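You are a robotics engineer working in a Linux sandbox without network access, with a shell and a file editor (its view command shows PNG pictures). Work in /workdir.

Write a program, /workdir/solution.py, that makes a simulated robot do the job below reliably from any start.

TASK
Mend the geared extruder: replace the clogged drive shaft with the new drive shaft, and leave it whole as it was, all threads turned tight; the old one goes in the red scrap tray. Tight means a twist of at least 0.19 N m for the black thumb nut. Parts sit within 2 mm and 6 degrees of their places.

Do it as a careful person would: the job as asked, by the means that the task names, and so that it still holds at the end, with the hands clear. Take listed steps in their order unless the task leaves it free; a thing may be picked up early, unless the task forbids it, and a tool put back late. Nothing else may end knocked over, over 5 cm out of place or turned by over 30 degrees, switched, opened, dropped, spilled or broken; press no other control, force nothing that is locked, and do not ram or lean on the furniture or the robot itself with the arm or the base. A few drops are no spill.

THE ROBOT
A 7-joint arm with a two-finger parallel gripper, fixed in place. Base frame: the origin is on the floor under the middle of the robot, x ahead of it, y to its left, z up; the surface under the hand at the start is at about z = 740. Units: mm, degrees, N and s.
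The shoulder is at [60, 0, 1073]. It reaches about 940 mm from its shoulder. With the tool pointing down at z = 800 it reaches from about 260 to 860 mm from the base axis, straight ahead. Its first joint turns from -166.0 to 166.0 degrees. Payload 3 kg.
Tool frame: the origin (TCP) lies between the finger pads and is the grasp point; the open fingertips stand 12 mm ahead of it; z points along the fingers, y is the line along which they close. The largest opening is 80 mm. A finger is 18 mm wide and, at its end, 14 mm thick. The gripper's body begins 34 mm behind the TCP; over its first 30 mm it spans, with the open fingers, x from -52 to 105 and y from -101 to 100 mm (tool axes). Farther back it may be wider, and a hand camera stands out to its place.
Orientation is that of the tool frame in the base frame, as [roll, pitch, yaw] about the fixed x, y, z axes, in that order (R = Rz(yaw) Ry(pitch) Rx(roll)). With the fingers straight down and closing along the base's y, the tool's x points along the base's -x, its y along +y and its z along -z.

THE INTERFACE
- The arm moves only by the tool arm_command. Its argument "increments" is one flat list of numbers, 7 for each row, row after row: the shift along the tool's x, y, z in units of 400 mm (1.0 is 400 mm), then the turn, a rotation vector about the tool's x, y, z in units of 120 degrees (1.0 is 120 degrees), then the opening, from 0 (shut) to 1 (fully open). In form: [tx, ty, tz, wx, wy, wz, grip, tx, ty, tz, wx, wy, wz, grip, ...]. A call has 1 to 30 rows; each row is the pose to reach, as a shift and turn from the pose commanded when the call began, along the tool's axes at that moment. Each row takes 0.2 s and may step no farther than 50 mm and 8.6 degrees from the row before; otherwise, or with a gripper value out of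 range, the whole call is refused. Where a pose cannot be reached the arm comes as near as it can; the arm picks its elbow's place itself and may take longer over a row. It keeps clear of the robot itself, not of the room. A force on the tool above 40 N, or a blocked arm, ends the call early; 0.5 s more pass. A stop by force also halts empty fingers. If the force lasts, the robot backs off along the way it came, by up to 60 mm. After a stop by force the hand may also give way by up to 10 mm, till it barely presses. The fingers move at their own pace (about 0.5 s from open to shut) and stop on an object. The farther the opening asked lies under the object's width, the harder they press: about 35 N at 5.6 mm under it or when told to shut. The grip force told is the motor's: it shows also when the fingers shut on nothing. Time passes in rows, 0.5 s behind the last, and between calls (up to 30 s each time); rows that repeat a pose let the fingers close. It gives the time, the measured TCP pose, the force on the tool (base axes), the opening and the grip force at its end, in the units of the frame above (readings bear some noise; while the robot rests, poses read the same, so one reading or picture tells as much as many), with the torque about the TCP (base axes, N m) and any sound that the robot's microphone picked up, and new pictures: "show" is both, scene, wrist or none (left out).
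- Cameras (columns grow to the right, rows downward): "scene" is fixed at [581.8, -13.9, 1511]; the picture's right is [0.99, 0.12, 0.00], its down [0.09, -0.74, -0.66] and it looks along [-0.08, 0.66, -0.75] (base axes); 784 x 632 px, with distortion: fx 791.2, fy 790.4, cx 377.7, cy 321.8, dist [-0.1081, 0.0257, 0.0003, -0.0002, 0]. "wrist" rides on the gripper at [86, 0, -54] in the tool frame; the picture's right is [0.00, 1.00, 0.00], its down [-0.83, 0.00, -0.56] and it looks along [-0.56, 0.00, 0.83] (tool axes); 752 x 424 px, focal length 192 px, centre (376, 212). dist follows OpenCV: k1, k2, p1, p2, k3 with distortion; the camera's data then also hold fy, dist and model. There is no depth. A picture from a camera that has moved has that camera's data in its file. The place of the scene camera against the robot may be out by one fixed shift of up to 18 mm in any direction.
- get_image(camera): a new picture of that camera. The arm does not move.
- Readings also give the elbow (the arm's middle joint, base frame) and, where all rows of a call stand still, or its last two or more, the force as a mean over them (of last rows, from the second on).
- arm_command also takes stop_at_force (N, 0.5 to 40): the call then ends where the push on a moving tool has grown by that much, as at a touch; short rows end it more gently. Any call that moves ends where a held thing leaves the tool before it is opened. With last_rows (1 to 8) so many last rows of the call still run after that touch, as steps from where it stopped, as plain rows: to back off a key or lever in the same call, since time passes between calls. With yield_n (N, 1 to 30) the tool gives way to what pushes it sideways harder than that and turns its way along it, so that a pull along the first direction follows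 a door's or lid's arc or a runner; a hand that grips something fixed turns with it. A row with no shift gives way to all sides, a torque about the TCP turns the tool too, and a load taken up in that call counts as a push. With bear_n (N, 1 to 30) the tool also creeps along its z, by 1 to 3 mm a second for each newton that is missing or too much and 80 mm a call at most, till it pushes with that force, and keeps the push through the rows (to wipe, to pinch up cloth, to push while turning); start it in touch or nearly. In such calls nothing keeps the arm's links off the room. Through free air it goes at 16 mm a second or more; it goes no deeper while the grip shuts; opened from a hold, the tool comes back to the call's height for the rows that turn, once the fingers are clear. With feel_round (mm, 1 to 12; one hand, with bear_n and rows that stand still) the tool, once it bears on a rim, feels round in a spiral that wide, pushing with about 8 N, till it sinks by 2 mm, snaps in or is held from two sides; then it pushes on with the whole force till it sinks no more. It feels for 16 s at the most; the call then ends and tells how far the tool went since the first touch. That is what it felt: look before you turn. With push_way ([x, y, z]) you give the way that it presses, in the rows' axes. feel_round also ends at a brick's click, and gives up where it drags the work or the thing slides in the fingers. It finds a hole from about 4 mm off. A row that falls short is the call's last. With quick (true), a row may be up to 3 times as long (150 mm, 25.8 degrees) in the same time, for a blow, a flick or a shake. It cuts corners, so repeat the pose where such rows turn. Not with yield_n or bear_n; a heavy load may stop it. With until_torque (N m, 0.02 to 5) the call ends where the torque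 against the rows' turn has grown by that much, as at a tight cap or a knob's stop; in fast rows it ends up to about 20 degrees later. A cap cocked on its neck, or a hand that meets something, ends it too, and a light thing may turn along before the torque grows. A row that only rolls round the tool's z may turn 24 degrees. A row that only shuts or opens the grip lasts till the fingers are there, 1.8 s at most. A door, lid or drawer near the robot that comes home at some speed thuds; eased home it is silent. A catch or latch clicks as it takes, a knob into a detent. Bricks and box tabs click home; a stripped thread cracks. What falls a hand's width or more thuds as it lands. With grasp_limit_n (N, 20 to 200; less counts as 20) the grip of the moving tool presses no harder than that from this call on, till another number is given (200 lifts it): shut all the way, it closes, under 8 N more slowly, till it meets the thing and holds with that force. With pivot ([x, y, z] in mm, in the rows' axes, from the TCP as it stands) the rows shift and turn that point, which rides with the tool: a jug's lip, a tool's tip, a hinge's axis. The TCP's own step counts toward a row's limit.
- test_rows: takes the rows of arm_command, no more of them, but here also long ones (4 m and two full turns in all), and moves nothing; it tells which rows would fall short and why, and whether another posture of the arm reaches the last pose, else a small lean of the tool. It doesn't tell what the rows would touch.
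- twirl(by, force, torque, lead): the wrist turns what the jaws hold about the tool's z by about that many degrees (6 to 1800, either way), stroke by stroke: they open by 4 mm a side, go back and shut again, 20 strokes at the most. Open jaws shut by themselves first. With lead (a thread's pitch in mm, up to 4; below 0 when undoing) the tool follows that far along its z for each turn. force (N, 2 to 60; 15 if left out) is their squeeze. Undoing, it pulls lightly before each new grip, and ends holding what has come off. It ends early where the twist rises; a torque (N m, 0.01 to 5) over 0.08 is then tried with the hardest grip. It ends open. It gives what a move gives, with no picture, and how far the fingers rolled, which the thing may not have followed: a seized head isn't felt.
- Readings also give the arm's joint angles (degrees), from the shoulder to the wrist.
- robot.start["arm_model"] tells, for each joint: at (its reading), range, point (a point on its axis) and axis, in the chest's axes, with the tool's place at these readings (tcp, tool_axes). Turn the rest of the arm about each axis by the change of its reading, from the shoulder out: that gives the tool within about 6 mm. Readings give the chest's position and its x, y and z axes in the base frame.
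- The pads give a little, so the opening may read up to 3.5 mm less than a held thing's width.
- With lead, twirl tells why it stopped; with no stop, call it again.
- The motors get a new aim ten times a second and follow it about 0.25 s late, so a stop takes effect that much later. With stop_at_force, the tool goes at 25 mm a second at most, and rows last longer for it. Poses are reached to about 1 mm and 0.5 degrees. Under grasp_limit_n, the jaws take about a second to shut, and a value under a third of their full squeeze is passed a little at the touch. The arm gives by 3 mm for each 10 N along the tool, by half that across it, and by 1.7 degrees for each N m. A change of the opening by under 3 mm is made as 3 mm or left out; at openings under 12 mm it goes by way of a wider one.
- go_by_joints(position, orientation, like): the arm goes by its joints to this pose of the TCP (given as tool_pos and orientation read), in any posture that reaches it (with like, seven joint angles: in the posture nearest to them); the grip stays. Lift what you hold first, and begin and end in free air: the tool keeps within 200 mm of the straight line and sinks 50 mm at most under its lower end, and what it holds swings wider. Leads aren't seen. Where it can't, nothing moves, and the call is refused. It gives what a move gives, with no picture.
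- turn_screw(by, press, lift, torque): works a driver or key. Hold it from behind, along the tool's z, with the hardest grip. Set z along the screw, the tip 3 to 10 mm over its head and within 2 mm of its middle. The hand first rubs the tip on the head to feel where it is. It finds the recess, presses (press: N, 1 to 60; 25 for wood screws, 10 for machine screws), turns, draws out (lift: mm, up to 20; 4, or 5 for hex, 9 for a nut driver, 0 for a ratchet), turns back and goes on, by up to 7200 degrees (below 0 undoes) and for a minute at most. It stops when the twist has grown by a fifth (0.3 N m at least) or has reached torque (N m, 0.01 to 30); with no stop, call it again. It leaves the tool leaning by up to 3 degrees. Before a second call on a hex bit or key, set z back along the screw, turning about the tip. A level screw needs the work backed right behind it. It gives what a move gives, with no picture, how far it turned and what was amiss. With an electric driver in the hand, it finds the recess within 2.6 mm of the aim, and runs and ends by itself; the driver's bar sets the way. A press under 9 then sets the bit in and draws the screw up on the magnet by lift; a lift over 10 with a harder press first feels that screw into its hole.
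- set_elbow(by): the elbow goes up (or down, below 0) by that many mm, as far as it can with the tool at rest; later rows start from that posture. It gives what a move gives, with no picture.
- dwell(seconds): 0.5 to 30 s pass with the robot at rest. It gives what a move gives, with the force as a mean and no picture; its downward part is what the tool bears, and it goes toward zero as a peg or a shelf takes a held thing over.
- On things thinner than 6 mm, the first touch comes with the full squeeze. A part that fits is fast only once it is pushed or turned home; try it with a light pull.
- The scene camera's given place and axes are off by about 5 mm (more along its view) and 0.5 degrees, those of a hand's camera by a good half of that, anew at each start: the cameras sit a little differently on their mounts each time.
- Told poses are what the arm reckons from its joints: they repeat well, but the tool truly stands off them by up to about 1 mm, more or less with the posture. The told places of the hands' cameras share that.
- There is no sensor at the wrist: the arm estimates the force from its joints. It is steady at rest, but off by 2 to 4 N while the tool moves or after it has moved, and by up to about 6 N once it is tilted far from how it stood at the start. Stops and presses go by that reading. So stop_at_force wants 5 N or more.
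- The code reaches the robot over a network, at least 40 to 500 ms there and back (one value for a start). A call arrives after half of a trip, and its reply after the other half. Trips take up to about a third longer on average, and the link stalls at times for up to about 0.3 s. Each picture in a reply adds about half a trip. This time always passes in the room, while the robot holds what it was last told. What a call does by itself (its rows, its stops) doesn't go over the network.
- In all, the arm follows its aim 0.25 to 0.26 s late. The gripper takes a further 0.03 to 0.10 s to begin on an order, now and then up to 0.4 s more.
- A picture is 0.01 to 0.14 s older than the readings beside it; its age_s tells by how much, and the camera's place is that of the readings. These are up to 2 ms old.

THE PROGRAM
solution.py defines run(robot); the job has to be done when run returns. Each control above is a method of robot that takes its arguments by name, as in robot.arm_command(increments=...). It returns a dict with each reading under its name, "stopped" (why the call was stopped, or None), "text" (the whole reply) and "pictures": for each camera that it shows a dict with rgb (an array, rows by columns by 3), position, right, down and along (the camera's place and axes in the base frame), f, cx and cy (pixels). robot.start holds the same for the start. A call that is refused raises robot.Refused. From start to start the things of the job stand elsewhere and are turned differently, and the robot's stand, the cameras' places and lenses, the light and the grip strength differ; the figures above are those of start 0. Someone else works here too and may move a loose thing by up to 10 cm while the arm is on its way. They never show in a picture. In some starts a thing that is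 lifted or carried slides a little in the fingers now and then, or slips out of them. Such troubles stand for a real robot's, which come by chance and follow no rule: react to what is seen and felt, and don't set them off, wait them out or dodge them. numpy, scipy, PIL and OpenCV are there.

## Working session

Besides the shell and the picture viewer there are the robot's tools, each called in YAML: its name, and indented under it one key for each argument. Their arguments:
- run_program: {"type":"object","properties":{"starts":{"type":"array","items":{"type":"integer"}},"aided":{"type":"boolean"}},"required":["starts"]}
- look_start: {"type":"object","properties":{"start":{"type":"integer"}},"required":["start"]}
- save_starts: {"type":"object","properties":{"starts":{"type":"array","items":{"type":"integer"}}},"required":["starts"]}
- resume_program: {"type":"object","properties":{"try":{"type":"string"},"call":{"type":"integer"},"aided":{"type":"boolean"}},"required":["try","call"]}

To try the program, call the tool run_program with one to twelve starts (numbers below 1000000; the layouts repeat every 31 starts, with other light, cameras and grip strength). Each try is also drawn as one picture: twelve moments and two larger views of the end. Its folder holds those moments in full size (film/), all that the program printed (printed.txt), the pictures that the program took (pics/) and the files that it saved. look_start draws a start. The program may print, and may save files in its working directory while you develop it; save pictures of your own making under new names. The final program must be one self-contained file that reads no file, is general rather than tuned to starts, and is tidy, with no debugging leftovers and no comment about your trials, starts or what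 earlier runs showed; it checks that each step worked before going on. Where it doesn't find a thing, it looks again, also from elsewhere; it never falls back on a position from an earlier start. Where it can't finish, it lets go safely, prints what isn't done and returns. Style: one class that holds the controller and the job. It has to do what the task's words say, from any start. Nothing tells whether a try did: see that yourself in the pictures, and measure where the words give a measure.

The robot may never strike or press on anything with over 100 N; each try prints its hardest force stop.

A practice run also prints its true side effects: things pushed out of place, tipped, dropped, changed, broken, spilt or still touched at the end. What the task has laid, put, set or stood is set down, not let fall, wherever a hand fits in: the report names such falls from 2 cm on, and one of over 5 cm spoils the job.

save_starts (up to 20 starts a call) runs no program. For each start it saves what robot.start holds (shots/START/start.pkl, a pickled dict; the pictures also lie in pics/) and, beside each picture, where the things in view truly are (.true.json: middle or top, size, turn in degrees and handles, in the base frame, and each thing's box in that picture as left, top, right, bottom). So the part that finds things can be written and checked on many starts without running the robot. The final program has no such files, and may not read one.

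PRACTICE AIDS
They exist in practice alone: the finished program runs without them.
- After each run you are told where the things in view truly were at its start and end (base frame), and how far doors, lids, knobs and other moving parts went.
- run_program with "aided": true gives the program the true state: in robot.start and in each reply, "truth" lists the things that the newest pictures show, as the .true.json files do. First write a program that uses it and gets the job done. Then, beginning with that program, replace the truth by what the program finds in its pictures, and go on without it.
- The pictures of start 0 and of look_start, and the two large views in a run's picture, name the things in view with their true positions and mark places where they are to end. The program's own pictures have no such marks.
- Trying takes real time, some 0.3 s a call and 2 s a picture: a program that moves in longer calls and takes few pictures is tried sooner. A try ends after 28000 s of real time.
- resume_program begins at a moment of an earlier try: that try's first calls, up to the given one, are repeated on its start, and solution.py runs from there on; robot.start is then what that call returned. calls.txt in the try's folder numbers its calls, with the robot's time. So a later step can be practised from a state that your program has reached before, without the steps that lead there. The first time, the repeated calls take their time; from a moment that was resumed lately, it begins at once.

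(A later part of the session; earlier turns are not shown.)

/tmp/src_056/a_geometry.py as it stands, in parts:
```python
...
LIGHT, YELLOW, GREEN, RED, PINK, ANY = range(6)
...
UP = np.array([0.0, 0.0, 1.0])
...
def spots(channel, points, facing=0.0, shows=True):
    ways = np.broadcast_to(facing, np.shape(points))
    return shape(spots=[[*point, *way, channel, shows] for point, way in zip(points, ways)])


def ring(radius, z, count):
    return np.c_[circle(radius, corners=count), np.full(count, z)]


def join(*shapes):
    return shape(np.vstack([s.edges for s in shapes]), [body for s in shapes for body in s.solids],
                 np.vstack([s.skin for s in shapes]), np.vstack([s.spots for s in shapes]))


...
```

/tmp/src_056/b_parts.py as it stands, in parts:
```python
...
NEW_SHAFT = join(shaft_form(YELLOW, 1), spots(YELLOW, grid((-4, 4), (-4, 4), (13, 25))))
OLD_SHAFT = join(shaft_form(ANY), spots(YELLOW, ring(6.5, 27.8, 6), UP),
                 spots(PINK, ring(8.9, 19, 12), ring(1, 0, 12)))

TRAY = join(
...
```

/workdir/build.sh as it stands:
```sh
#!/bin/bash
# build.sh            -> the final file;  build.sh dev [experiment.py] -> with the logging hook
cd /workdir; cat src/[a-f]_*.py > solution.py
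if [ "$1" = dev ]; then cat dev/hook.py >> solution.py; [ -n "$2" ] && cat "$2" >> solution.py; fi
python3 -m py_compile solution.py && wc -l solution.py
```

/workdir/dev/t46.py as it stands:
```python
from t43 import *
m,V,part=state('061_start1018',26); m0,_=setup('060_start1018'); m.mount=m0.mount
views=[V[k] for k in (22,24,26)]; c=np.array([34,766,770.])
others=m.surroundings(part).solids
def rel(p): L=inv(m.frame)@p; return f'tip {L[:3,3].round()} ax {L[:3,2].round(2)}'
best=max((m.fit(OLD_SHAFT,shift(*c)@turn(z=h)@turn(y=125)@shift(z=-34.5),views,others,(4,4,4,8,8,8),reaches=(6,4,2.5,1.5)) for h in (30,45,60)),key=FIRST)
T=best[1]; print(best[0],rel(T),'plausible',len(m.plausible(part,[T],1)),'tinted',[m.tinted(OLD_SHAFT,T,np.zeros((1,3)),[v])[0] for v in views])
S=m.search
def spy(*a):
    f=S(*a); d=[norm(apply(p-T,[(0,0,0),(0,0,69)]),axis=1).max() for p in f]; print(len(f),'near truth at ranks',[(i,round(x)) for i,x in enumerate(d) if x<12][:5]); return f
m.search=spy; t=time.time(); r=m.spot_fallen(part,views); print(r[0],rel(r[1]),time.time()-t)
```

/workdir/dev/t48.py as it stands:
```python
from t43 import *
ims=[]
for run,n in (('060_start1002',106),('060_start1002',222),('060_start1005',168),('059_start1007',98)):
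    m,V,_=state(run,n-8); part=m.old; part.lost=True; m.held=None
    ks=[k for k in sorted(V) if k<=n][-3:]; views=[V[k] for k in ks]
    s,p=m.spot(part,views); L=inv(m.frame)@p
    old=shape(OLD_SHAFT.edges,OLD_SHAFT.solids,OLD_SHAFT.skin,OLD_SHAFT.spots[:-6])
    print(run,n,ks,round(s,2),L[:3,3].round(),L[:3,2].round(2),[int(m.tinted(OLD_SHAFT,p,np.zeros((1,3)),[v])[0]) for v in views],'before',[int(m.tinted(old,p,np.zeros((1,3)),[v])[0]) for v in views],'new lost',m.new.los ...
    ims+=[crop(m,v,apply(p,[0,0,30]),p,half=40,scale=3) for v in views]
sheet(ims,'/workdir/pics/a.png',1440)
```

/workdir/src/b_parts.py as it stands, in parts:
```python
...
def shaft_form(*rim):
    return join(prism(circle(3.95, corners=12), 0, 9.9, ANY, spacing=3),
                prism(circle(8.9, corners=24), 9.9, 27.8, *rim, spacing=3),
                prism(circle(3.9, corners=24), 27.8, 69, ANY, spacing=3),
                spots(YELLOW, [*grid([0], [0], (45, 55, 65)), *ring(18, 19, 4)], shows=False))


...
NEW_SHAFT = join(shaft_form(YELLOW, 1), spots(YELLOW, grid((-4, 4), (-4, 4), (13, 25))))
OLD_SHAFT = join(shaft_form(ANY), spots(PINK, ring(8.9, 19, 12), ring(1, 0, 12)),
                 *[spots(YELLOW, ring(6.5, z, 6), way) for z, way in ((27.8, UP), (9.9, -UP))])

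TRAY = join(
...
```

```bash
cd /workdir; cat src/f_job.py; cat dev/t43.py dev/cavity.py dev/mkresume.py dev/hook.py
```

```text
    # ------------------------------------------------------------ handling a part

    def approach(self, thing, goal):
        """Hover over a tool pose that is planned from a thing's place, and see that it is there.

        Gives the pose, corrected by what is seen.
        """
        before = thing.pose
        self.travel(shift(z=HOVER) @ goal)
        if not self.confirm(thing, self.look()):
            raise InterruptedError(f"the {thing.name} isn't where it was last seen")
        moved = (thing.pose - before)[:3, 3]
        goal = shift(*moved) @ goal if thing.period < 180 else thing.pose @ inv(before) @ goal
        self.move(shift(z=HOVER) @ goal)
        return goal

    def reach_for(self, part):
        """Bring the open fingers round a part. Gives how they will hold it."""
        options, level = [], part.pose
        if lean(level) > 3 and part is not self.cover:
            level = level @ turn(z=bearing(level[2, :2]))
        for cost, hold, width in part.holds:
            tool = level @ hold
            cost += sum(30 * (tool[:3, 1] @ line) ** 8 for line in self.failed_grips)
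            options.append((cost, tool, width + SPARE_OPENING))
        try:
            goal, self.jaws = self.choose(options, part)
        except InterruptedError:
            if not self.on_seat(part):
                self.make_room(part)
            raise
        self.width = self.jaws - SPARE_OPENING
        goal = self.approach(part, goal)
        if self.lower(goal) > 3:
            self.give_up_grip(f"the fingers met something over the {part.name}")
        x, _, z = (inv(goal) @ self.tool)[:3, 3]
        return inv(part.pose) @ goal @ shift(x, 0, z)

    def make_room(self, part):
        """For a part that can't be gripped: have its neighbour set aside, or else put
        the fingertips on it and draw it away from the extruder.
        """
        self.crowding = self.neighbours(part, 30)[:1]
        skin = apply(inv(self.frame) @ part.pose, part.form.skin)
        middle = skin.mean(0)[:2]
        away = middle - np.clip(middle, (-84, -44), (84, 69))
        if self.crowding or not away.any():
            return
        goal, self.jaws = self.choose([(0, self.upright(*middle, skin[:, 2].max() + 12, yaw), 0)
                                       for yaw in range(0, 360, 15)], part)
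        self.lower(shift(z=-10) @ self.approach(part, goal))
        if self.stopped:
            self.follow(shift(z=-3) @ self.aim, 3)
            self.lower(shift(*self.frame[:3, :2] @ away * 45 / norm(away)) @ self.aim, force=20)
        self.rise(HOVER)

    def give_up_grip(self, why):
        """Back away from a part. The next grip will come from another side."""
        self.failed_grips.append(self.tool[:3, 1])
        self.release()
        raise InterruptedError(why)

    def pick(self, part):
        """Grip a part, unless it is held already. A nut on its stud is unscrewed first."""
        if self.held:
            return
        grip = self.reach_for(part)
        off = (inv(self.frame) @ part.pose - part.seat)[:3, 3]
        if norm(off) < 1.5:
            part.seat[:3, 3] += off
        if part.form is NUT and self.on_seat(part):
            self.unscrew(part)
        self.set_jaws(0)
        if abs(self.opening - self.width + 1) > 3.2:
            self.give_up_grip(f"the fingers didn't close on the {part.name}")
        self.held, self.grip, self.failed_grips = part, grip, []
        part.pose, part.home = self.tool @ inv(grip), False

    def unscrew(self, nut):
        for _ in range(6):
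            self.order("twirl", by=-1800, force=30, lead=-1)
            if "come off" in self.stopped or "hold nothing" in self.stopped:
                return
        raise RuntimeError(f"the {nut.name} doesn't come off")

    def put_down(self, goal):
        """From over a tool pose, lower the held part until it stands, and let go of it."""
        part, pose = self.held, goal @ inv(self.grip)
        self.check_grip()
        self.move(shift(z=HOVER) @ pose @ self.grip)
        self.rise(15 - HOVER)
        if self.lower(shift(z=-6) @ pose @ self.grip) > 22:
            self.rise(HOVER)
            raise InterruptedError(f"the {part.name} met something on its way down")
        self.release()
        part.pose, part.lost = pose, lean(pose) > 3

    def holds_ends(self):
        """Whether the fingers close along the held part's axis."""
        return abs(self.grip[2, 1]) > 0.5

    def stances(self, part):
        """How the held part can be set down: a cost and its pose over the table.

        Where the hand can't lean enough to stand it upright, a shaft is laid flat and anything
        else is tipped as far as it goes. A few mm of fall keep the hand off the table.
        """
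        tilt = 90 if self.holds_ends() else bearing([-self.grip[2, 2], self.grip[2, 0]])
        tilts = np.clip(tilt, -26, (66, 55)) if part.period else [tilt - np.copysign(90, tilt)]
        square, back = turn(z=bearing(self.grip[:2, 1]) - 90) @ DOWN, turn(*-rotvec(self.grip))
        tipped = [(300 + 100 * i, square @ turn(y=tilt) @ back, 8) for i, tilt in enumerate(tilts)]
        mine = hand(round(self.width + SPARE_OPENING), 2)
        for cost, pose, fall in [(0, shift(), 3), *tipped]:
            under = lowest(part.form, pose)
            lift = np.clip(under - lowest(mine, pose @ self.grip) + 0.1, 0, fall)
            yield cost, shift(z=lift - under) @ pose

    def park(self, part):
        """Set a part on a clear spot in front of the extruder.

        One that isn't upright then lies across the arm, so that it can be gripped either way round.
        """
        room, self.crowding = 50 if part in self.crowding else 28, []
        self.pick(part)
        heading = bearing((inv(self.frame) @ part.pose)[:2, 0])
        places, options = grid(range(-180, 181, 20), range(-240, -89, 15)), []
        for (cost, pose), place, yaw in product(self.stances(part), places, range(0, 360, 30)):
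            tool = self.frame @ shift(*place) @ turn(z=heading + yaw) @ pose @ self.grip
            along = 2 * abs(wrap(self.roll(tool) - 90, 180)) if cost else 0
            cost += along + norm(place[:2] - part.berth) / 3
            options.append((cost, tool, self.width + SPARE_OPENING))
        goal, _ = self.choose(options, room=room)
        self.travel(shift(z=HOVER) @ goal)
        self.put_down(goal)
        if part.lost:
            raise InterruptedError(f"the {part.name} couldn't be stood upright yet")

    def ways_into_tray(self):
        """Tool poses that bring the held shaft onto the tray's floor, the flatter the better."""
        square = turn(z=90 - bearing(self.grip[:2, 0 if self.holds_ends() else 1]))
        slants, ways, options = (90, 75, 60, 45, 35, 0), (70, 90, 110, 250, 270, 290), []
        for slant, way, spin in product(slants, ways, (0, 180)):
            pose = turn(z=way) @ shift(x=-32 * bool(slant)) @ turn(y=slant) @ turn(z=spin) @ square
            tool = self.tray.pose @ shift(z=4 - lowest(OLD_SHAFT, pose)) @ pose @ self.grip
            if lean(tool @ DOWN) < 47:
                cost = 90 - slant + abs(wrap(way - 90, 180)) / 4
                options.append((cost, tool, self.width + SPARE_OPENING))
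        return options

    def is_scrapped(self):
        """Whether the old shaft was last seen with its hob and its middle in the tray."""
        if self.tray.lost or self.old.lost or self.old is self.held:
            return False
        ends = apply(inv(self.tray.pose) @ self.old.pose, [(0, 0, 10), (0, 0, 38)])
        return (np.abs(ends[:, :2]) < (38, 57)).all() and ends[0, 2] < 22

    def scrap(self, shaft):
        """Lay the shaft in the tray, and see where it has come to rest."""
        self.pick(shaft)
        self.put_down(self.approach(self.tray, self.choose(self.ways_into_tray())[0]))
        self.seek(shaft)

    def present(self, part, height):
        """Bring a part over its seat, the way round it was. Gives its pose at this height."""
        self.pick(part)
        seat = self.frame @ shift(z=height) @ part.seat
        goal, _ = self.choose([
            (abs(wrap(yaw)) * (part.period > 90), seat @ turn(z=yaw) @ self.grip,
             self.width + SPARE_OPENING) for yaw in range(0, 360, part.period or 15)])
        self.travel(shift(z=self.clear_height([goal], self.surroundings())) @ goal)
        return goal @ inv(self.grip)

    def slide_on(self, pose, depth, sure):
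        """From this depth above a pose, lower the held part. True if it came as near as is sure."""
        self.move(shift(z=depth) @ pose @ self.grip)
        return self.lower(shift(z=-4) @ pose @ self.grip) - 4 < sure

    def insert(self, part, height, depth, sure):
        """Put a part on or into its seat. Where it catches, lift it a little and try it nearby."""
        pose = self.present(part, height)
        nudges = [(0, 0, 0), (0, 0, 0.7), (0, 0, -0.7)]
        nudges += [(x, y, 0) for x, y in (*circle(1.2, corners=6), *circle(2.6, corners=10))]
        for x, y, yaw in nudges:
            self.check_grip()
            nudged = shift(x, y) @ pose @ turn(z=yaw)
            self.move(shift(z=part.pose[2, 3] - pose[2, 3]) @ nudged @ self.grip)
            if self.slide_on(nudged, depth + 5, sure):
                return
            self.rise(4)
            depth = part.pose[2, 3] - pose[2, 3] - 5
        raise InterruptedError(f"the {part.name} doesn't go to its seat")

    def check_seat(self, part, view, height=0):
        """See that a part sits at this height over its seat."""
        seat = self.frame @ shift(z=height) @ part.seat
        part.pose = seat @ turn(z=bearing((inv(seat) @ part.pose)[:2, 0]))
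        return self.confirm(part, view) and norm((part.pose - seat)[:2, 3]) < 2.5

    def leave_seated(self, part, height=0):
        """Let go of the held part and see that it sits where it should. Gives the picture."""
        self.release()
        view = self.look()
        if not self.check_seat(part, view, height):
            raise InterruptedError(f"the {part.name} doesn't sit right")
        part.home = not height
        return view

    def fit_shaft(self, shaft):
        self.insert(shaft, 0, 10, 4.5)
        self.leave_seated(shaft)

    def fit_cover(self, cover):
        """Put the cover over the shaft and the studs, and see that the shaft stands out of it."""
        self.insert(cover, 0, 39, 4)
        view = self.leave_seated(cover)
        rod = spots(GREEN, grid([0], [0], (82, 83, 84, 85)))
        self.new.home = not self.tinted(rod, self.frame, np.zeros((1, 3)), [view]).any()

    def fit_nut(self, nut):
        self.insert(nut, 6, 5, 2.5)
        self.leave_seated(nut, 6)

    def fit_gear(self, gear):
        """Find the turn at which the gear takes the shaft's hexagon, rock it so that the shaft
        stands in the middle of its play, and mesh it with the pinion.
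        """
        pose = self.present(gear, 0)
        yaws = (0, 8.6, 17.1, 25.7, -25.7, -17.1, -8.6)
        for (x, y), yaw in product(((0, 0), (0, 0), *circle(1.3, corners=5)), yaws):
            if not yaw:
                self.check_grip()
            if self.slide_on(shift(x, y, 19) @ pose @ turn(z=yaw), 14, 3):
                break
            self.rise(pose[2, 3] + 34 - gear.pose[2, 3])
        else:
            raise RuntimeError("the big gear doesn't go onto the shaft")
        pose = shift(x, y) @ pose
        for yaw in (HEX_PLAY, -HEX_PLAY):
            self.move(shift(z=15) @ pose @ turn(z=yaw) @ self.grip)
        if not any(self.slide_on(pose @ turn(z=yaw), 14, 4) for yaw in (0, 2.3, -2.3, 4.6, -4.6)):
            raise RuntimeError("the big gear doesn't mesh")
        self.leave_seated(gear)
        self.turn_back(gear, pose)

    def turn_back(self, gear, pose):
        """A gear runs freely and can spin as it is let go of. Turn it back to this pose."""
        for _ in range(3):
            if abs(bearing((inv(pose) @ gear.pose)[:2, 0])) < 4:
                return
            self.pick(gear)
            self.move(pose @ self.grip)
            self.leave_seated(gear)

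    def wrench(self, nut):
        """One slow stroke with the hardest grip. Gives how far the nut is seen to have followed."""
        self.reach_for(nut)
        before = nut.pose
        poses = [self.aim @ turn(z=1.5 * row) for row in range(30)]
        self.jaws = 0
        self.order("arm_command", poses[-1], increments=self.rows(poses),
                   until_torque=2 * TIGHT_TWIST)
        self.release()
        if not self.check_seat(nut, self.look()):
            raise InterruptedError(f"the {nut.name} hasn't come down onto the cover")
        return abs(wrap(bearing((inv(before) @ nut.pose)[:2, 0]), nut.period))

    def tighten(self, nut):
        """Run a nut down its stud, then wrench it until the hardest grip turns it no more."""
        self.reach_for(nut)
        halfway = shift(z=(self.frame @ nut.seat - nut.pose)[2, 3] + 3.5) @ self.aim
        for _ in range(8):
            self.order("twirl", by=720, force=30, lead=1, torque=TIGHT_TWIST)
            if "torque asked for" in self.stopped:
                break
            # The hand drifts while it twirls, and its fingertips mustn't come onto the cover.
            self.move(halfway)
        self.rise(HOVER)
        if not self.check_seat(nut, self.look()):
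            raise InterruptedError(f"the {nut.name} hasn't come down onto the cover")
        nut.home = any(self.wrench(nut) < 7 and stroke > 0 for stroke in range(5))

    # ------------------------------------------------------------ the job

    def steps(self):
        """What is still to be done, with how and to which thing, by where things were last seen."""
        missing = list(dropwhile(lambda part: part.home, self.stack))
        astray = self.crowding + [part for part in missing
                                  if part is self.held or self.is_askew(part)]
        steps = [("set aside", self.park, part) for part in astray]
        steps += [("take off", self.park, part) for part in missing[:0:-1]
                  if self.on_seat(part) and part not in astray]
        if not self.is_scrapped():
            steps.append(("scrap", self.scrap, self.old))
        fits = [self.fit_shaft, self.fit_cover, self.fit_nut, self.fit_nut, self.fit_gear]
        for part in missing:
            started = part in self.nuts and part is missing[0] and self.on_seat(part)
            if not started:
                steps.append(("fit", fits[self.stack.index(part)], part))
            if part in self.nuts:
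                steps.append(("tighten", self.tighten, part))
        steps.sort(key=lambda step: step[2] is not self.held)
        return [("find", self.seek, thing) for thing in self.things if thing.lost] + steps

    def attempt(self, step, thing):
        """Do a step. After a mishap its thing has to be looked for, unless it is still held."""
        try:
            step(thing)
        except InterruptedError as mishap:
            print(f"Mishap: {mishap}.")
            thing.lost = thing is not self.held
            thing.mishaps += 1
            if thing.mishaps > 7:
                raise RuntimeError(f"too many mishaps with the {thing.name}") from mishap

    def withdraw(self):
        """Set down what is still held and take the hand away."""
        if self.held:
            with suppress(InterruptedError, RuntimeError):
                self.park(self.held)
        with suppress(InterruptedError):
            if self.held:
                self.lower(shift(z=-150) @ self.tool)
                self.release()
        with suppress(InterruptedError):
            self.rise_clear()

    def run(self):
        undone = "all of the job"
        try:
            self.take_stock()
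            for _ in range(70):
                steps = self.steps()
                if not steps:
                    print("The extruder is mended.")
                    break
                undone = "; ".join(f"{what} the {part.name}" for what, _, part in steps)
                self.attempt(*steps[0][1:])
            else:
                raise RuntimeError("the steps get no further")
        except (InterruptedError, RuntimeError, self.robot.Refused) as trouble:
            print(f"Giving up: {trouble}. Not done: {undone}.")
        self.withdraw()


def run(robot):
    ExtruderMender(robot).run()
from t0 import *
def crop(m,v,p,pose=None,half=45,scale=4,form=OLD_SHAFT):
    c=m.project(v,np.array([p]))[0]; lo=np.clip(c.astype(int)-half,0,v.size-2*half); hi=lo+2*half
    im=cv2.resize((255*(v.rgb[lo[1]:hi[1],lo[0]:hi[0]].clip(0,255)/255)**.6).astype('u1'),None,fx=scale,fy=scale,interpolation=cv2.INTER_CUBIC)
    if pose is not None:
        for q in (m.project(v,m.outline(form,pose,v,m.surroundings(m.old).solids,2)[0])-lo+.5)*scale-.5: cv2.circle(im,tuple(np.rint(q).astype(int)),1,(0,255,0),-1)
    return im
def true_centre(v,key='clogged'):
    t=[t for t in v.truth if key in t['name']]; return t[0] if t else None
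if __name__=='__main__':
  ims=[]
  for s,n in ((1001,100),(1005,123),(1007,104)):
    run=f'059_start{s}'; rec=records(run)
    f=open(f'/workdir/runs/{run}/state.pkl','rb'); S=[]
    while True:
        try: S.append(pickle.load(f))
        except EOFError: break
    m,V,part=state(run,S[-1][0]); ks=sorted(V)[-3:]
    t=next(true_centre(V[k]) for k in ks if true_centre(V[k])); print(s,ks,t)
    ims+=[crop(m,V[k],t['centre']) for k in ks]
  sheet(ims,'/workdir/pics/a.png',1080)


# ---- development only: lets the old shaft fall over the cavity again and again
def EXPERIMENT(m, r):
    m.take_stock(); t0 = time.process_time()
    while m.steps()[0][0] != 'scrap': m.attempt(*m.steps()[0][1:])
    rng = np.random.default_rng(int(abs(r.start['pictures']['scene']['position'][0]) * 1000) % 99991 + SEED)
    shaft = m.old; out = []
    def recover(last):
        shaft.mishaps = 0
        for _ in range(30):
            lost = [t for t in m.things if t.lost and t is not m.card]
            if lost: m.attempt(m.seek, lost[0]); continue
            if m.crowding: m.attempt(m.park, m.crowding[0]); continue
            if last:
                if m.is_scrapped(): return
                m.attempt(m.scrap, shaft)
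            elif m.held or m.is_askew(shaft): m.attempt(m.park, shaft)
            else: return
        raise RuntimeError('no end')
    for k in range(FALLS):
        try:
            m.pick(shaft)
            pose = m.frame @ shift(*rng.normal(0, 0.7, 2), rng.uniform(60, 85))
            goal, _ = m.choose([(0, pose @ turn(z=y) @ m.grip, 22) for y in range(0, 360, 15)])
            m.travel(goal)
            far = rng.choice([0, 0, 0, 10, 25, 45, 70]); way = np.radians(rng.uniform(-30, 15))
            if far: m.move(shift(z=frame_z(m, 82)) @ m.aim)
            poses = m.path(m.aim, shift(*m.frame[:3, :2] @ [np.cos(way), np.sin(way)] * (far + 40 * bool(far))) @ m.aim, 25)
            poses += poses[-1:] * 3; rows = np.reshape(m.rows(poses), (-1, 7)); rows[int(far / 25):, 6] = 14 / 80
            r.say('DROP', k, far); m.held = None
            m.order('arm_command', poses[-1], increments=rows.ravel().tolist()); m.set_jaws(20); shaft.lost = True
            m.attempt(m.seek, shaft)
            L = inv(m.frame) @ shaft.pose; n = r.n
            note = f'FALL {k} far {far} call {n} tip {L[:3, 3].round()} axis {L[:3, 2].round(2)}'
            try: recover(k == FALLS - 1 or time.process_time() - t0 > 900)
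            except (RuntimeError, InterruptedError) as e: print(note, 'FAILED', e); break
            print(note, 'ok, mishaps', shaft.mishaps)
            if m.is_scrapped(): break
        except (RuntimeError, InterruptedError) as e:
            print('setup', k, e); shaft.lost = not m.held
            try: recover(False)
            except (RuntimeError, InterruptedError) as e: print('FAILED in setup', e); break
    m.withdraw()
def frame_z(m, z): return z - (inv(m.frame) @ m.old.pose)[2, 3]
FALLS, SEED = 5, 0
# mkresume.py MODE run:call ...  -> dev/resume_exp.py (state literals; picked by the tool's place)
from t0 import *
S=[]
for a in sys.argv[2:]:
    run,call=a.split(':'); m,V,part=state(run,int(call))
    S.append((m.tool[:3,3].tolist(),m.frame.tolist(),m.mount.tolist(),[(None if t.pose is None else t.pose.tolist(),bool(t.lost),bool(t.home)) for t in m.things],float(m.opening)))
open('resume_exp.py','w').write(f'''

STATES = {S!r}
def EXPERIMENT(m, r):
    _, frame, mount, things, m.jaws = min(STATES, key=lambda s: norm(m.tool[:3, 3] - s[0]))
    m.frame, m.mount, m.jaws = np.array(frame), np.array(mount), min(m.jaws, 80)
    for t, (pose, t.lost, t.home) in zip(m.things, things): t.pose = None if pose is None else np.array(pose)
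    shaft = m.old
    try:
        for _ in range(30):
            lost = [t for t in m.things if t.lost and t is not m.card]
            if lost: m.attempt(m.seek, lost[0])
            elif m.crowding: m.attempt(m.park, m.crowding[0])
            elif {sys.argv[1]!r} == 'park' and (m.held or m.is_askew(shaft)): m.attempt(m.park, shaft)
            elif {sys.argv[1]!r} == 'scrap' and not m.is_scrapped(): m.attempt(m.scrap, shaft)
            else: print('RECOVERED, mishaps', shaft.mishaps); break
    except RuntimeError as e: print('FAILED', e)
    m.withdraw()
''')


# ---- development only
import pickle, time, traceback, sys, re
class Rec:
    def __init__(s, robot):
        s.r = robot; s.start = robot.start; s.Refused = robot.Refused; s.n = 0; s.truth = {}; s.t = 0
        s.log = open('log.txt', 'w'); s.f = open('rec.pkl', 'wb'); pickle.dump(('start', {}, robot.start), s.f); s.see(robot.start)
    def see(s, o):
        s.t = o.get('time_s', s.t)
        if o.get('truth'): s.truth = o['truth']
    def say(s, *a): print(f'{s.n} t{s.t:.0f}', *a, file=s.log, flush=True)
    def __getattr__(s, name):
        def call(**kw):
            s.n += 1
            try: o = getattr(s.r, name)(**kw)
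            except s.Refused as e:
                pickle.dump((name, kw, str(e)), s.f); s.say(name, 'REFUSED', str(e)[:200]); raise
            pickle.dump((name, kw, o), s.f); s.f.flush(); s.see(o)
            if name == 'test_rows': s.say(name, o['text'][:300])
            elif name != 'get_image':
                m = s.m; p = np.array(o['tool_pos']); p = apply(inv(m.frame), p) if m.frame is not None else p
                s.say('  ', sys._getframe(3).f_code.co_name + '>' + sys._getframe(2).f_code.co_name, name[:5], p.round(1), 'q7', o['joint angles'][6], 'F', o['contact_force'], 'op', o['opening'],
                      re.sub('stopped in (row \\d+): the force on the tool changed.*', r'TOUCH', o['stopped'] or '')[:60], [l[-70:] for l in o['text'].split('\n') if l.startswith(('out of', 'fingers rolled', 'sound', 'heard', 'felt'))] or '')
            return o
        return call
def _wrap():
    C = ExtruderMender
    def rel(s, T): 
        L = inv(s.frame) @ T; return f'{L[:3,3].round(1)} yaw {bearing(L[:2,0]):.1f} lean {lean(L):.1f}'
    def true(s, th):
        key = {'big': 'big white', 'lef': 'thumb nut', 'rig': 'thumb nut', 'bea': 'cover', 'clo': 'clogged', 'new': 'new drive', 'scr': 'tray'}[th.name[:3]]
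        h = {'big': 12.5, 'lef': 7.5, 'rig': 7.5, 'bea': 5, 'clo': 34.5, 'new': 34.5, 'scr': 27}[th.name[:3]]
        c = [t for t in s.robot.truth if key in t['name']]
        if not c or th.pose is None: return ''
        me = apply(th.pose, [0, 0, h]); t = min(c, key=lambda t: norm(me - t.get('centre', t.get('top'))))
        return f"err {((me - t.get('centre', t.get('top'))) @ s.frame[:3,:3]).round(1)} true yaw {wrap(t['yaw'] - bearing(s.frame[:2,0])):.0f} tilt {t.get('tilt')}"
    fit, adopt, grip, carry, meas = C.fit, C.best_fit, C.check_grip, C.attempt, C.take_stock
    def fit2(s, *a, **k):
        r = fit(s, *a, **k); s.sc.append(round(float(r[0]), 2)); return r
    def adopt2(s, th, *a):
        s.sc = []; r = adopt(s, th, *a)
        s.robot.say(sys._getframe(1).f_code.co_name.upper(), th.name, s.sc, *((rel(s, r[1]), true(s, SimpleNamespace(name=th.name, pose=r[1]))) if r[1] is not None else ())); return r
    def grip2(s):
        s.sc = []; g = s.grip; grip(s); d = inv(s.grip) @ g
        s.robot.say('GRIP', s.held.name, s.sc, 'moved', d[:3, 3].round(1), rotvec(d).round(1), true(s, s.held))
    def carry2(s, d, p):
        s.robot.say('STEP', d.__name__, p.name); pickle.dump((s.robot.n, p.name, s.frame, s.grip, s.width, s.held and s.held.name, [(t.pose, t.lost, t.home) for t in s.things]), open('state.pkl', 'ab')); return carry(s, d, p)
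    def meas2(s):
        meas(s); s.robot.say('FRAME', s.frame[:3, 3].round(2), round(bearing(s.frame[:2, 0]), 2), s.mount.round(2), 'CARD', rel(s, s.card.pose) if s.card.pose is not None else None)
    C.fit, C.best_fit, C.check_grip, C.attempt, C.take_stock, C.sc = fit2, adopt2, grip2, carry2, meas2, []
_wrap()
def run(robot):
    np.set_printoptions(suppress=True)
    r = Rec(robot)
    import builtins
    globals()['print'] = lambda *a, **k: ('EXPERIMENT' in globals() and str(a[0]).startswith('Mishap') or builtins.print(*a, **k), k or r.say('SAY', *a))
    if 'arm_model' not in r.start: r.start = {**r.start, 'arm_model': {'point': [[60.3, 0, 0]]}}
    r.m = ExtruderMender(r)
    try: EXPERIMENT(r.m, r) if 'EXPERIMENT' in globals() else r.m.run()
    except Exception: print(traceback.format_exc()[-900:])
    print('t', r.t, 'calls', r.n, 'cpu', round(time.process_time()))
```

```bash
cd /workdir/dev; time python3 t48.py; time python3 t46.py
```

```text
060_start1002 106 [102, 104, 106] 0.82 [-113. -104.   13.] [-0.93 -0.36 -0.01] [1, 0, 1] before [0, 0, 0] new lost False
060_start1002 222 [218, 220, 222] 0.89 [-113. -104.   13.] [-0.93 -0.37  0.01] [1, 0, 1] before [0, 0, 0] new lost False
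060_start1005 168 [164, 166, 168] 0.55 [  8. 156.  15.] [-0.36  0.92 -0.13] [1, 1, 1] before [0, 0, 0] new lost False
059_start1007 98 [94, 96, 98] 0.61 [283.  94.   3.] [-0.97 -0.17  0.17] [0, 1, 1] before [0, 1, 1] new lost False
0.5385779269957796 tip [16.  5. 49.] ax [ 0.49  0.63 -0.6 ] plausible 1 tinted [np.True_, np.True_, np.True_]
1503 near truth at ranks [(0, 6), (4, 12), (5, 12), (10, 9), (50, 8)]
1.1645280527609352 tip [16.  5. 49.] ax [ 0.48  0.63 -0.61] 6.504895925521851
real	1m7.357s
user	2m1.196s
sys	0m1.947s

real	0m10.365s
user	0m11.028s
sys	0m0.988s
```

```bash
cd /workdir/dev; python3 - <<'E'
p='/workdir/src/b_parts.py'; s=open(p).read()
a='''OLD_SHAFT = join(shaft_form(ANY), spots(PINK, ring(8.9, 19, 12), ring(1, 0, 12)),
                 *[spots(YELLOW, ring(6.5, z, 6), way) for z, way in ((27.8, UP), (9.9, -UP))])
'''
b='''OLD_SHAFT = join(shaft_form(ANY), spots(YELLOW, ring(6.5, 27.8, 6), UP),
                 spots(PINK, ring(8.9, 19, 12), ring(1, 0, 12)))
'''
assert a in s; open(p,'w').write(s.replace(a,b))
E
python3 mkresume.py scrap 060_start1004:162 060_start1007:160 060_start1001:152 060_start1018:198; cd ..; ./build.sh dev dev/resume_exp.py; cat dev/lq; cat dev/lg
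```

```text
1439 solution.py
#!/usr/bin/env python3
# lq run [first call] [lines] : very short log
import sys,re
a=sys.argv; first=int(a[2]) if len(a)>2 else 0; n=int(a[3]) if len(a)>3 else 99; out=[]
for l in open(f'/workdir/runs/{a[1]}/log.txt'):
    k=re.match(r'(\d+) t\d+ +(.*)',l)
    if not k or int(k[1])<first: continue
    t=k[2]
    if re.match(r'STEP|test_rows every|SPOT clog.*xxx|release>',t) or (t.startswith('move>') and not re.search('stopped|TOUCH|reach',t)): continue
    t=re.sub(r'\[(\d\.\d+, )*\d\.\d+\]',lambda k:str(max(eval(k[0]))),t,count=1) if t[0].isupper() else t
    t=re.sub(r' arm_c| q7 \S+| F \[.*?\]|clogged drive |Mishap: | true yaw \S+| yaw \S+','',t); t=re.sub(r' +',' ',t).replace('lower>follow','low').replace('pick>set_jaws','shut')
    out.append(k[1]+' '+t[:105])
print('\n'.join(out[:n]))
#!/bin/bash
grep -v "move>follow\|move>follow2\|follow2>follow [^T]*$\|set_jaws" /workdir/runs/$1/log.txt | sed 's/ arm_c//; s/  */ /g; s/lower>follow/low/; s/drive shaft/shaft/; s/thumb nut/nut/; s/the twist at the wrist rose to the torque asked for/TORQUE/; s/fingers rolled/rolled/' | cut -c1-${2:-160}
```

resume_program:
  try: "060_start1004"
  call: 162
  aided: true

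```text
start 1004: the program ran to its end; ended at 1066 s after 112 calls; force stops 1, the hardest at 40 N; side effects: none; picture: runs/063_start1004/film.png
truly, at the start (base frame, mm): idler bearing middle [508.0, 437.0, 775.0], turned -45.0 degrees; new drive shaft middle [542.0, 635.0, 775.0], turned -129.0 degrees; green bearing cover middle [523.0, 453.0, 791.0], turned -45.0 degrees; small white gear middle [552.0, 481.0, 807.0], turned 45.0 degrees; big white gear middle [523.0, 453.0, 808.0], turned -45.0 degrees; black thumb nut middle [479.0, 496.0, 803.0], turned -45.0 degrees; black thumb nut middle [567.0, 409.0, 803.0], turned -45.0 degrees; clogged drive shaft middle [523.0, 453.0, 790.0], turned -45.0 degrees; red scrap tray top [605.0, 549.0, 744.0], turned -146.0 degrees; brown pizza box inner wall middle [735.0, 128.0, 741.0], turned to 0.0 degrees (shut 90.0, open 0.0)
truly, at the end (base frame, mm): idler bearing middle [508.0, 437.0, 775.0], turned -40.0 degrees; new drive shaft middle [542.0, 635.0, 775.0], turned -129.0 degrees; green bearing cover middle [428.0, 357.0, 745.0], turned -45.0 degrees; small white gear middle [552.0, 481.0, 807.0], turned 45.0 degrees; big white gear middle [376.0, 304.0, 752.0], turned -45.0 degrees; black thumb nut middle [351.0, 478.0, 747.0], turned 135.0 degrees; black thumb nut middle [548.0, 279.0, 747.0], turned 154.0 degrees; clogged drive shaft middle [602.0, 552.0, 753.0], turned -126.0 degrees; red scrap tray top [605.0, 550.0, 744.0], turned -145.0 degrees; red scrap tray middle [605.0, 550.0, 754.0], turned -145.0 degrees; leaflet middle [694.0, 713.0, 873.0], turned -48.0 degrees; orange shaft holder middle [414.0, 583.0, 747.0], turned -45.0 degrees; narrow terminal block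 middle [293.0, 683.0, 754.0], turned -45.0 degrees; white thumb nut middle [346.0, 764.0, 747.0], turned -45.0 degrees
truly, parts that move: brown pizza box inner wall turns from 90 (shut) to 0 (open) degrees: 0 at the start, 0 to 0 on the way, 0 at the end; brown pizza box wall top turns from 90 (shut) to 0 (open) degrees: -0 at the start, -0 to -0 on the way, -0 at the end; brown pizza box right front ear turns from 90 (shut) to 0 (open) degrees: -0 at the start, -0 to -0 on the way, -0 at the end; brown pizza box left front ear turns from 90 (shut) to 0 (open) degrees: -0 at the start, -0 to -0 on the way, -0 at the end; brown pizza box front wall turns from 90 (shut) to 0 (open) degrees: -0 at the start, -0 to -0 on the way, -0 at the end
RECOVERED, mishaps 5
t 1066.0 calls 112 cpu 186
```

```bash
cd /workdir; dev/lq 063_start1004 0 70
```

```text
3 CONFIRM shaft 0.37 [ 9.5 17.8 34.5] lean 90.7 err [ 0.2 1.3 -1.2] tilt 90
5 low [-0.3 -2.1 49.6] op 35.0 
6 shut [-0.1 -1.1 56.1] op 0.0 stopped in row 2: the force on the tool passed its limit at 
8 SAY the fingers didn't close on the shaft.
15 SPOT shaft 0.33 [263.5 172.8 11.4] lean 81.8 err [266.5 151.2 -19. ] tilt 90
15 SPOT_FALLEN shaft 0.38 [ 8.9 17.5 34.8] lean 90.5 err [ 0.5 0.5 -0.8] tilt 90
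19 CONFIRM shaft 0.42 [ 8.3 18.4 34.3] lean 89.9 err [ 0.2 1.2 -0.9] tilt 90
21 low [-25.8 -37.8 46.8] op 22.1 TOUCH 
23 SAY the fingers met something over the shaft.
30 SPOT shaft 0.18 [ 1.2 -0.9 16. ] lean 0.0 err [12.1 10.7 15.2] tilt 90
30 SPOT_FALLEN shaft 0.26 [ 6.9 23.5 14.7] lean 45.3 err [ 8.3 12.5 3.6] tilt 90
36 SPOT shaft 0.3 [-142.1 189.3 12.7] lean 94.5 err [-110.8 173.2 -25.3] tilt 90
36 SPOT_FALLEN shaft 0.4 [18.3 14.1 35.4] lean 80.0 err [-4.4 20.6 6. ] tilt 90
39 CONFIRM shaft 0.24 [18.2 1.8 35.2] lean 79.8 err [-4.7 9.8 6. ] tilt 90
41 low [-36.5 -6.8 53.1] op 22.1 
42 shut [-36.5 -6.8 53.1] op 0.0 
44 SAY the fingers didn't close on the shaft.
51 SPOT shaft 0.2 [ 1.4 -0.8 16. ] lean 0.0 err [12.3 10.8 15.2] tilt 90
51 SPOT_FALLEN shaft 0.4 [ 9.1 17.6 35. ] lean 91.3 err [ 0.5 0.7 -1. ] tilt 90
54 CONFIRM shaft 0.44 [ 8.7 17.8 34.7] lean 90.8 err [ 0.4 0.7 -1.1] tilt 90
56 low [-25.8 -36.4 51.9] op 22.1 TOUCH 
58 SAY the fingers met something over the shaft.
65 SPOT shaft 0.34 [262.6 192.6 11.9] lean 83.4 err [267.1 170.5 -19.4] tilt 90
65 SPOT_FALLEN shaft 0.26 [ 5.7 10.5 9.3] lean 19.4 err [ 9.2 13.3 6.5] tilt 90
71 SPOT shaft 0.2 [-1.5 0.5 16. ] lean 0.0 err [ 9.4 12.1 15.2] tilt 90
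71 SPOT_FALLEN shaft 0.4 [10.9 20.9 21.9] lean 50.0 err [9.2 9.2 8.7] tilt 90
75 CONFIRM shaft 0.24 [12.8 17.4 21.3] lean 50.0 err [10.9 5.8 8.2] tilt 90
77 low [ -9. -23.8 60.2] op 22.1 
78 shut [ -8.9 -23.8 60.3] op 0.0 
80 SAY the fingers didn't close on the shaft.
87 SPOT shaft 0.2 [ 1.5 -1.1 16. ] lean 0.0 err [12.3 10.5 15.2] tilt 93
87 SPOT_FALLEN shaft 0.38 [ 8.5 17.5 36. ] lean 93.6 err [ 0.3 0.4 -1.4] tilt 93
90 CONFIRM shaft 0.48 [ 7.8 18.8 35.6] lean 93.5 err [ 0.1 1.4 -1.8] tilt 93
92 low [ 0.4 0.2 49.5] op 35.0 
93 shut [ 0.1 0. 49.9] op 22.8 
97 CONFIRM scrap tray 0.4 [-11.5 127.1 0. ] lean 0.0 err [-0.5 1.5 12.7] tilt 0
99 GRIP shaft 0.45 moved [-2. 0.2 2.3] [-0.2 5.3 -0. ] err [ 1.6 1.9 -2.1] tilt 87
102 low [ 0.6 128.3 28.4] op 22.6 TOUCH 
111 SPOT shaft 0.36 [ 20.3 131.9 6.5] lean 83.9 err [ 1.6 0.9 -3.2] tilt 90
111 SPOT_FALLEN shaft 0.4 [ 19.4 130.5 13.8] lean 91.8 err [ 0.5 0.4 -0.6] tilt 90
111 SAY RECOVERED, mishaps 5
112 SAY t 1066.0 calls 112 cpu 186
```

resume_program:
  try: "060_start1007"
  call: 160
  aided: true

```text
start 1007: the program ran to its end; ended at 715 s after 24 calls; force stops 0; side effects: none; picture: runs/064_start1007/film.png
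truly, at the start (base frame, mm): idler bearing middle [437.0, 508.0, 775.0], turned -45.0 degrees; new drive shaft middle [253.0, 647.0, 775.0], turned -39.0 degrees; green bearing cover middle [453.0, 523.0, 791.0], turned -45.0 degrees; small white gear middle [481.0, 552.0, 807.0], turned 45.0 degrees; big white gear middle [453.0, 523.0, 808.0], turned -45.0 degrees; black thumb nut middle [409.0, 567.0, 803.0], turned -45.0 degrees; black thumb nut middle [496.0, 479.0, 803.0], turned -45.0 degrees; clogged drive shaft middle [453.0, 523.0, 790.0], turned -45.0 degrees; red scrap tray top [608.0, 389.0, 744.0], turned -45.0 degrees; brown pizza box right front ear middle [628.0, 85.0, 741.0], turned to -0.0 degrees (shut 90.0, open 0.0); brown pizza box inner wall middle [664.0, 198.0, 741.0], turned to 0.0 degrees (shut 90.0, open 0.0); brown pizza box wall top middle [684.0, 179.0, 741.0], turned to -0.0 degrees (shut 90.0, open 0.0); brown pizza box front wall middle [704.0, 159.0, 741.0], turned to -0.0 degrees (shut 90.0, open 0.0); red scrap tray middle [608.0, 389.0, 754.0], turned -45.0 degrees; brown pizza box right side middle [707.0, 5.0, 741.0], turned to 0.0 degrees (shut 90.0, open 0.0); brown pizza box left front ear middle [778.0, 235.0, 741.0], turned to -0.0 degrees (shut 90.0, open 0.0)
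truly, at the end (base frame, mm): idler bearing middle [437.0, 508.0, 775.0], turned -25.0 degrees; new drive shaft middle [253.0, 647.0, 775.0], turned -39.0 degrees; green bearing cover middle [358.0, 428.0, 745.0], turned -45.0 degrees; small white gear middle [481.0, 552.0, 807.0], turned 45.0 degrees; big white gear middle [305.0, 375.0, 752.0], turned -44.0 degrees; black thumb nut middle [279.0, 548.0, 747.0], turned -154.0 degrees; black thumb nut middle [477.0, 350.0, 747.0], turned 146.0 degrees; clogged drive shaft middle [606.0, 390.0, 753.0], turned 150.0 degrees; red scrap tray top [609.0, 389.0, 744.0], turned -45.0 degrees; red scrap tray middle [609.0, 389.0, 754.0], turned -45.0 degrees; brown pizza box inner wall middle [664.0, 198.0, 741.0], turned to 0.0 degrees (shut 90.0, open 0.0); brown pizza box wall top middle [684.0, 179.0, 741.0], turned to -0.0 degrees (shut 90.0, open 0.0); brown pizza box left front ear middle [778.0, 235.0, 741.0], turned to -0.0 degrees (shut 90.0, open 0.0); brown pizza box front wall middle [704.0, 159.0, 741.0], turned to -0.0 degrees (shut 90.0, open 0.0); brown pizza box right front ear middle [628.0, 85.0, 741.0], turned to -0.0 degrees (shut 90.0, open 0.0); red printed pulley middle [884.0, 262.0, 748.0], turned -45.0 degrees
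truly, parts that move: brown pizza box right front ear turns from 90 (shut) to 0 (open) degrees: -0 at the start, -0 to -0 on the way, -0 at the end; brown pizza box inner wall turns from 90 (shut) to 0 (open) degrees: 0 at the start, 0 to 0 on the way, 0 at the end; brown pizza box wall top turns from 90 (shut) to 0 (open) degrees: -0 at the start, -0 to -0 on the way, -0 at the end; brown pizza box front wall turns from 90 (shut) to 0 (open) degrees: -0 at the start, -0 to -0 on the way, -0 at the end; brown pizza box right side turns from 90 (shut) to 0 (open) degrees: 0 at the start, 0 to 0 on the way, 0 at the end; brown pizza box left front ear turns from 90 (shut) to 0 (open) degrees: -0 at the start, -0 to -0 on the way, -0 at the end
RECOVERED, mishaps 0
t 714.9 calls 24 cpu 13
```

```bash
cd /workdir/dev; python3 mkresume.py park 060_start1004:162 060_start1007:160 060_start1001:152 060_start1018:198; cd ..; ./build.sh dev dev/resume_exp.py
```

```text
1439 solution.py
```

resume_program:
  try: "060_start1007"
  call: 160
  aided: true

```text
start 1007: the program ran to its end; ended at 807 s after 55 calls; force stops 0; side effects: none; picture: runs/065_start1007/film.png
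truly, at the start (base frame, mm): idler bearing middle [437.0, 508.0, 775.0], turned -45.0 degrees; new drive shaft middle [253.0, 647.0, 775.0], turned -39.0 degrees; green bearing cover middle [453.0, 523.0, 791.0], turned -45.0 degrees; small white gear middle [481.0, 552.0, 807.0], turned 45.0 degrees; big white gear middle [453.0, 523.0, 808.0], turned -45.0 degrees; black thumb nut middle [409.0, 567.0, 803.0], turned -45.0 degrees; black thumb nut middle [496.0, 479.0, 803.0], turned -45.0 degrees; clogged drive shaft middle [453.0, 523.0, 790.0], turned -45.0 degrees; red scrap tray top [608.0, 389.0, 744.0], turned -45.0 degrees; brown pizza box right front ear middle [628.0, 85.0, 741.0], turned to -0.0 degrees (shut 90.0, open 0.0); brown pizza box inner wall middle [664.0, 198.0, 741.0], turned to 0.0 degrees (shut 90.0, open 0.0); brown pizza box wall top middle [684.0, 179.0, 741.0], turned to -0.0 degrees (shut 90.0, open 0.0); brown pizza box front wall middle [704.0, 159.0, 741.0], turned to -0.0 degrees (shut 90.0, open 0.0); red scrap tray middle [608.0, 389.0, 754.0], turned -45.0 degrees; brown pizza box right side middle [707.0, 5.0, 741.0], turned to 0.0 degrees (shut 90.0, open 0.0); brown pizza box left front ear middle [778.0, 235.0, 741.0], turned to -0.0 degrees (shut 90.0, open 0.0)
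truly, at the end (base frame, mm): idler bearing middle [437.0, 508.0, 775.0], turned -25.0 degrees; green bearing cover middle [358.0, 428.0, 745.0], turned -45.0 degrees; small white gear middle [481.0, 552.0, 807.0], turned 45.0 degrees; big white gear middle [305.0, 375.0, 752.0], turned -44.0 degrees; black thumb nut middle [477.0, 350.0, 747.0], turned 146.0 degrees; clogged drive shaft middle [257.0, 444.0, 775.0], turned 68.0 degrees; red scrap tray top [608.0, 389.0, 744.0], turned -45.0 degrees; orange shaft holder middle [343.0, 654.0, 747.0], turned -45.0 degrees; wide terminal block middle [198.0, 778.0, 754.0], turned -45.0 degrees; white plug holder middle [184.0, 792.0, 745.0], turned -45.0 degrees; red scrap tray middle [608.0, 389.0, 754.0], turned -45.0 degrees; blue fuse middle [171.0, 805.0, 753.0], turned -45.0 degrees; white thumb nut middle [276.0, 834.0, 747.0], turned -45.0 degrees
truly, parts that move: brown pizza box right front ear turns from 90 (shut) to 0 (open) degrees: -0 at the start, -0 to -0 on the way, -0 at the end; brown pizza box inner wall turns from 90 (shut) to 0 (open) degrees: 0 at the start, 0 to 0 on the way, 0 at the end; brown pizza box wall top turns from 90 (shut) to 0 (open) degrees: -0 at the start, -0 to -0 on the way, -0 at the end; brown pizza box front wall turns from 90 (shut) to 0 (open) degrees: -0 at the start, -0 to -0 on the way, -0 at the end; brown pizza box right side turns from 90 (shut) to 0 (open) degrees: 0 at the start, 0 to 0 on the way, 0 at the end; brown pizza box left front ear turns from 90 (shut) to 0 (open) degrees: -0 at the start, -0 to -0 on the way, -0 at the end
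RECOVERED, mishaps 2
t 806.6 calls 55 cpu 49
```

```bash
cd /workdir; dev/lq 065_start1007 0 70
```

```text
3 CONFIRM shaft 0.52 [24.8 -2.9 35.6] lean 91.8 err [-0.1 0.6 -0.2] tilt 90
5 low [ 5.9 4.3 51.1] op 35.3 
6 shut [ 5.9 4.4 51.2] op 16.8 
10 GRIP shaft 0.19 moved [ 0. -0. 0.] [-0. 0. 0.] err [ 3.3 -0.2 0. ] tilt 90
12 low [ 104.9 -192.1 25. ] op 16.8 TOUCH 
14 SAY the shaft couldn't be stood upright yet.
21 SPOT shaft 0.35 [ 106.8 -210.5 11.4] lean 96.0 err [-0.7 1. -0.9] tilt 90
21 SPOT_FALLEN shaft 0.38 [ 104.5 -210.6 9.8] lean 91.2 err [0.9 1.1 0.3] tilt 90
25 CONFIRM shaft 0.48 [ 104.9 -210.8 8.3] lean 89.6 err [ 0.4 0.9 -0.1] tilt 90
27 low [ 107.6 -152.1 14.9] op 22.0 
28 shut [ 107.7 -152.2 15. ] op 5.9 
30 move>follow [ 107.7 -153.3 95.2] op 0.0 stopped in row 5: the held thing left the tool; the commande 
30 SAY the shaft slipped out of the fingers.
37 SPOT shaft 0.31 [ 109.2 -191.2 10.9] lean 95.2 err [ 0.7 0.3 -0.9] tilt 90
37 SPOT_FALLEN shaft 0.32 [ 109. -191.4 11.5] lean 95.6 err [ 0.7 0.1 -0.6] tilt 90
37 CONFIRM right thumb nut 0.66 [ 139.7 -105.3 0. ] lean 0.0 err [-0.2 0.5 0.8] tilt 0
41 CONFIRM shaft 0.34 [ 109. -191.3 10.2] lean 94.6 err [ 0.5 0.3 -1.2] tilt 90
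43 low [ 115.1 -135.1 13.5] op 21.7 
44 shut [ 115.2 -135.1 13.5] op 6.3 
49 GRIP shaft 0.5 moved [-4.1 -0.2 -1.3] [0.1 4.8 0. ] err [ 2.4 -0. -2.7] tilt 4
52 low [ -86.4 -193.9 57.3] op 6.3 TOUCH 
54 SAY RECOVERED, mishaps 2
55 SAY t 806.6 calls 55 cpu 49
```

```bash
cd /workdir; sed -i 's/^FALLS, SEED = .*/FALLS, SEED = 4, 1/' dev/cavity.py; ./build.sh dev dev/cavity.py
```

```text
1467 solution.py
```

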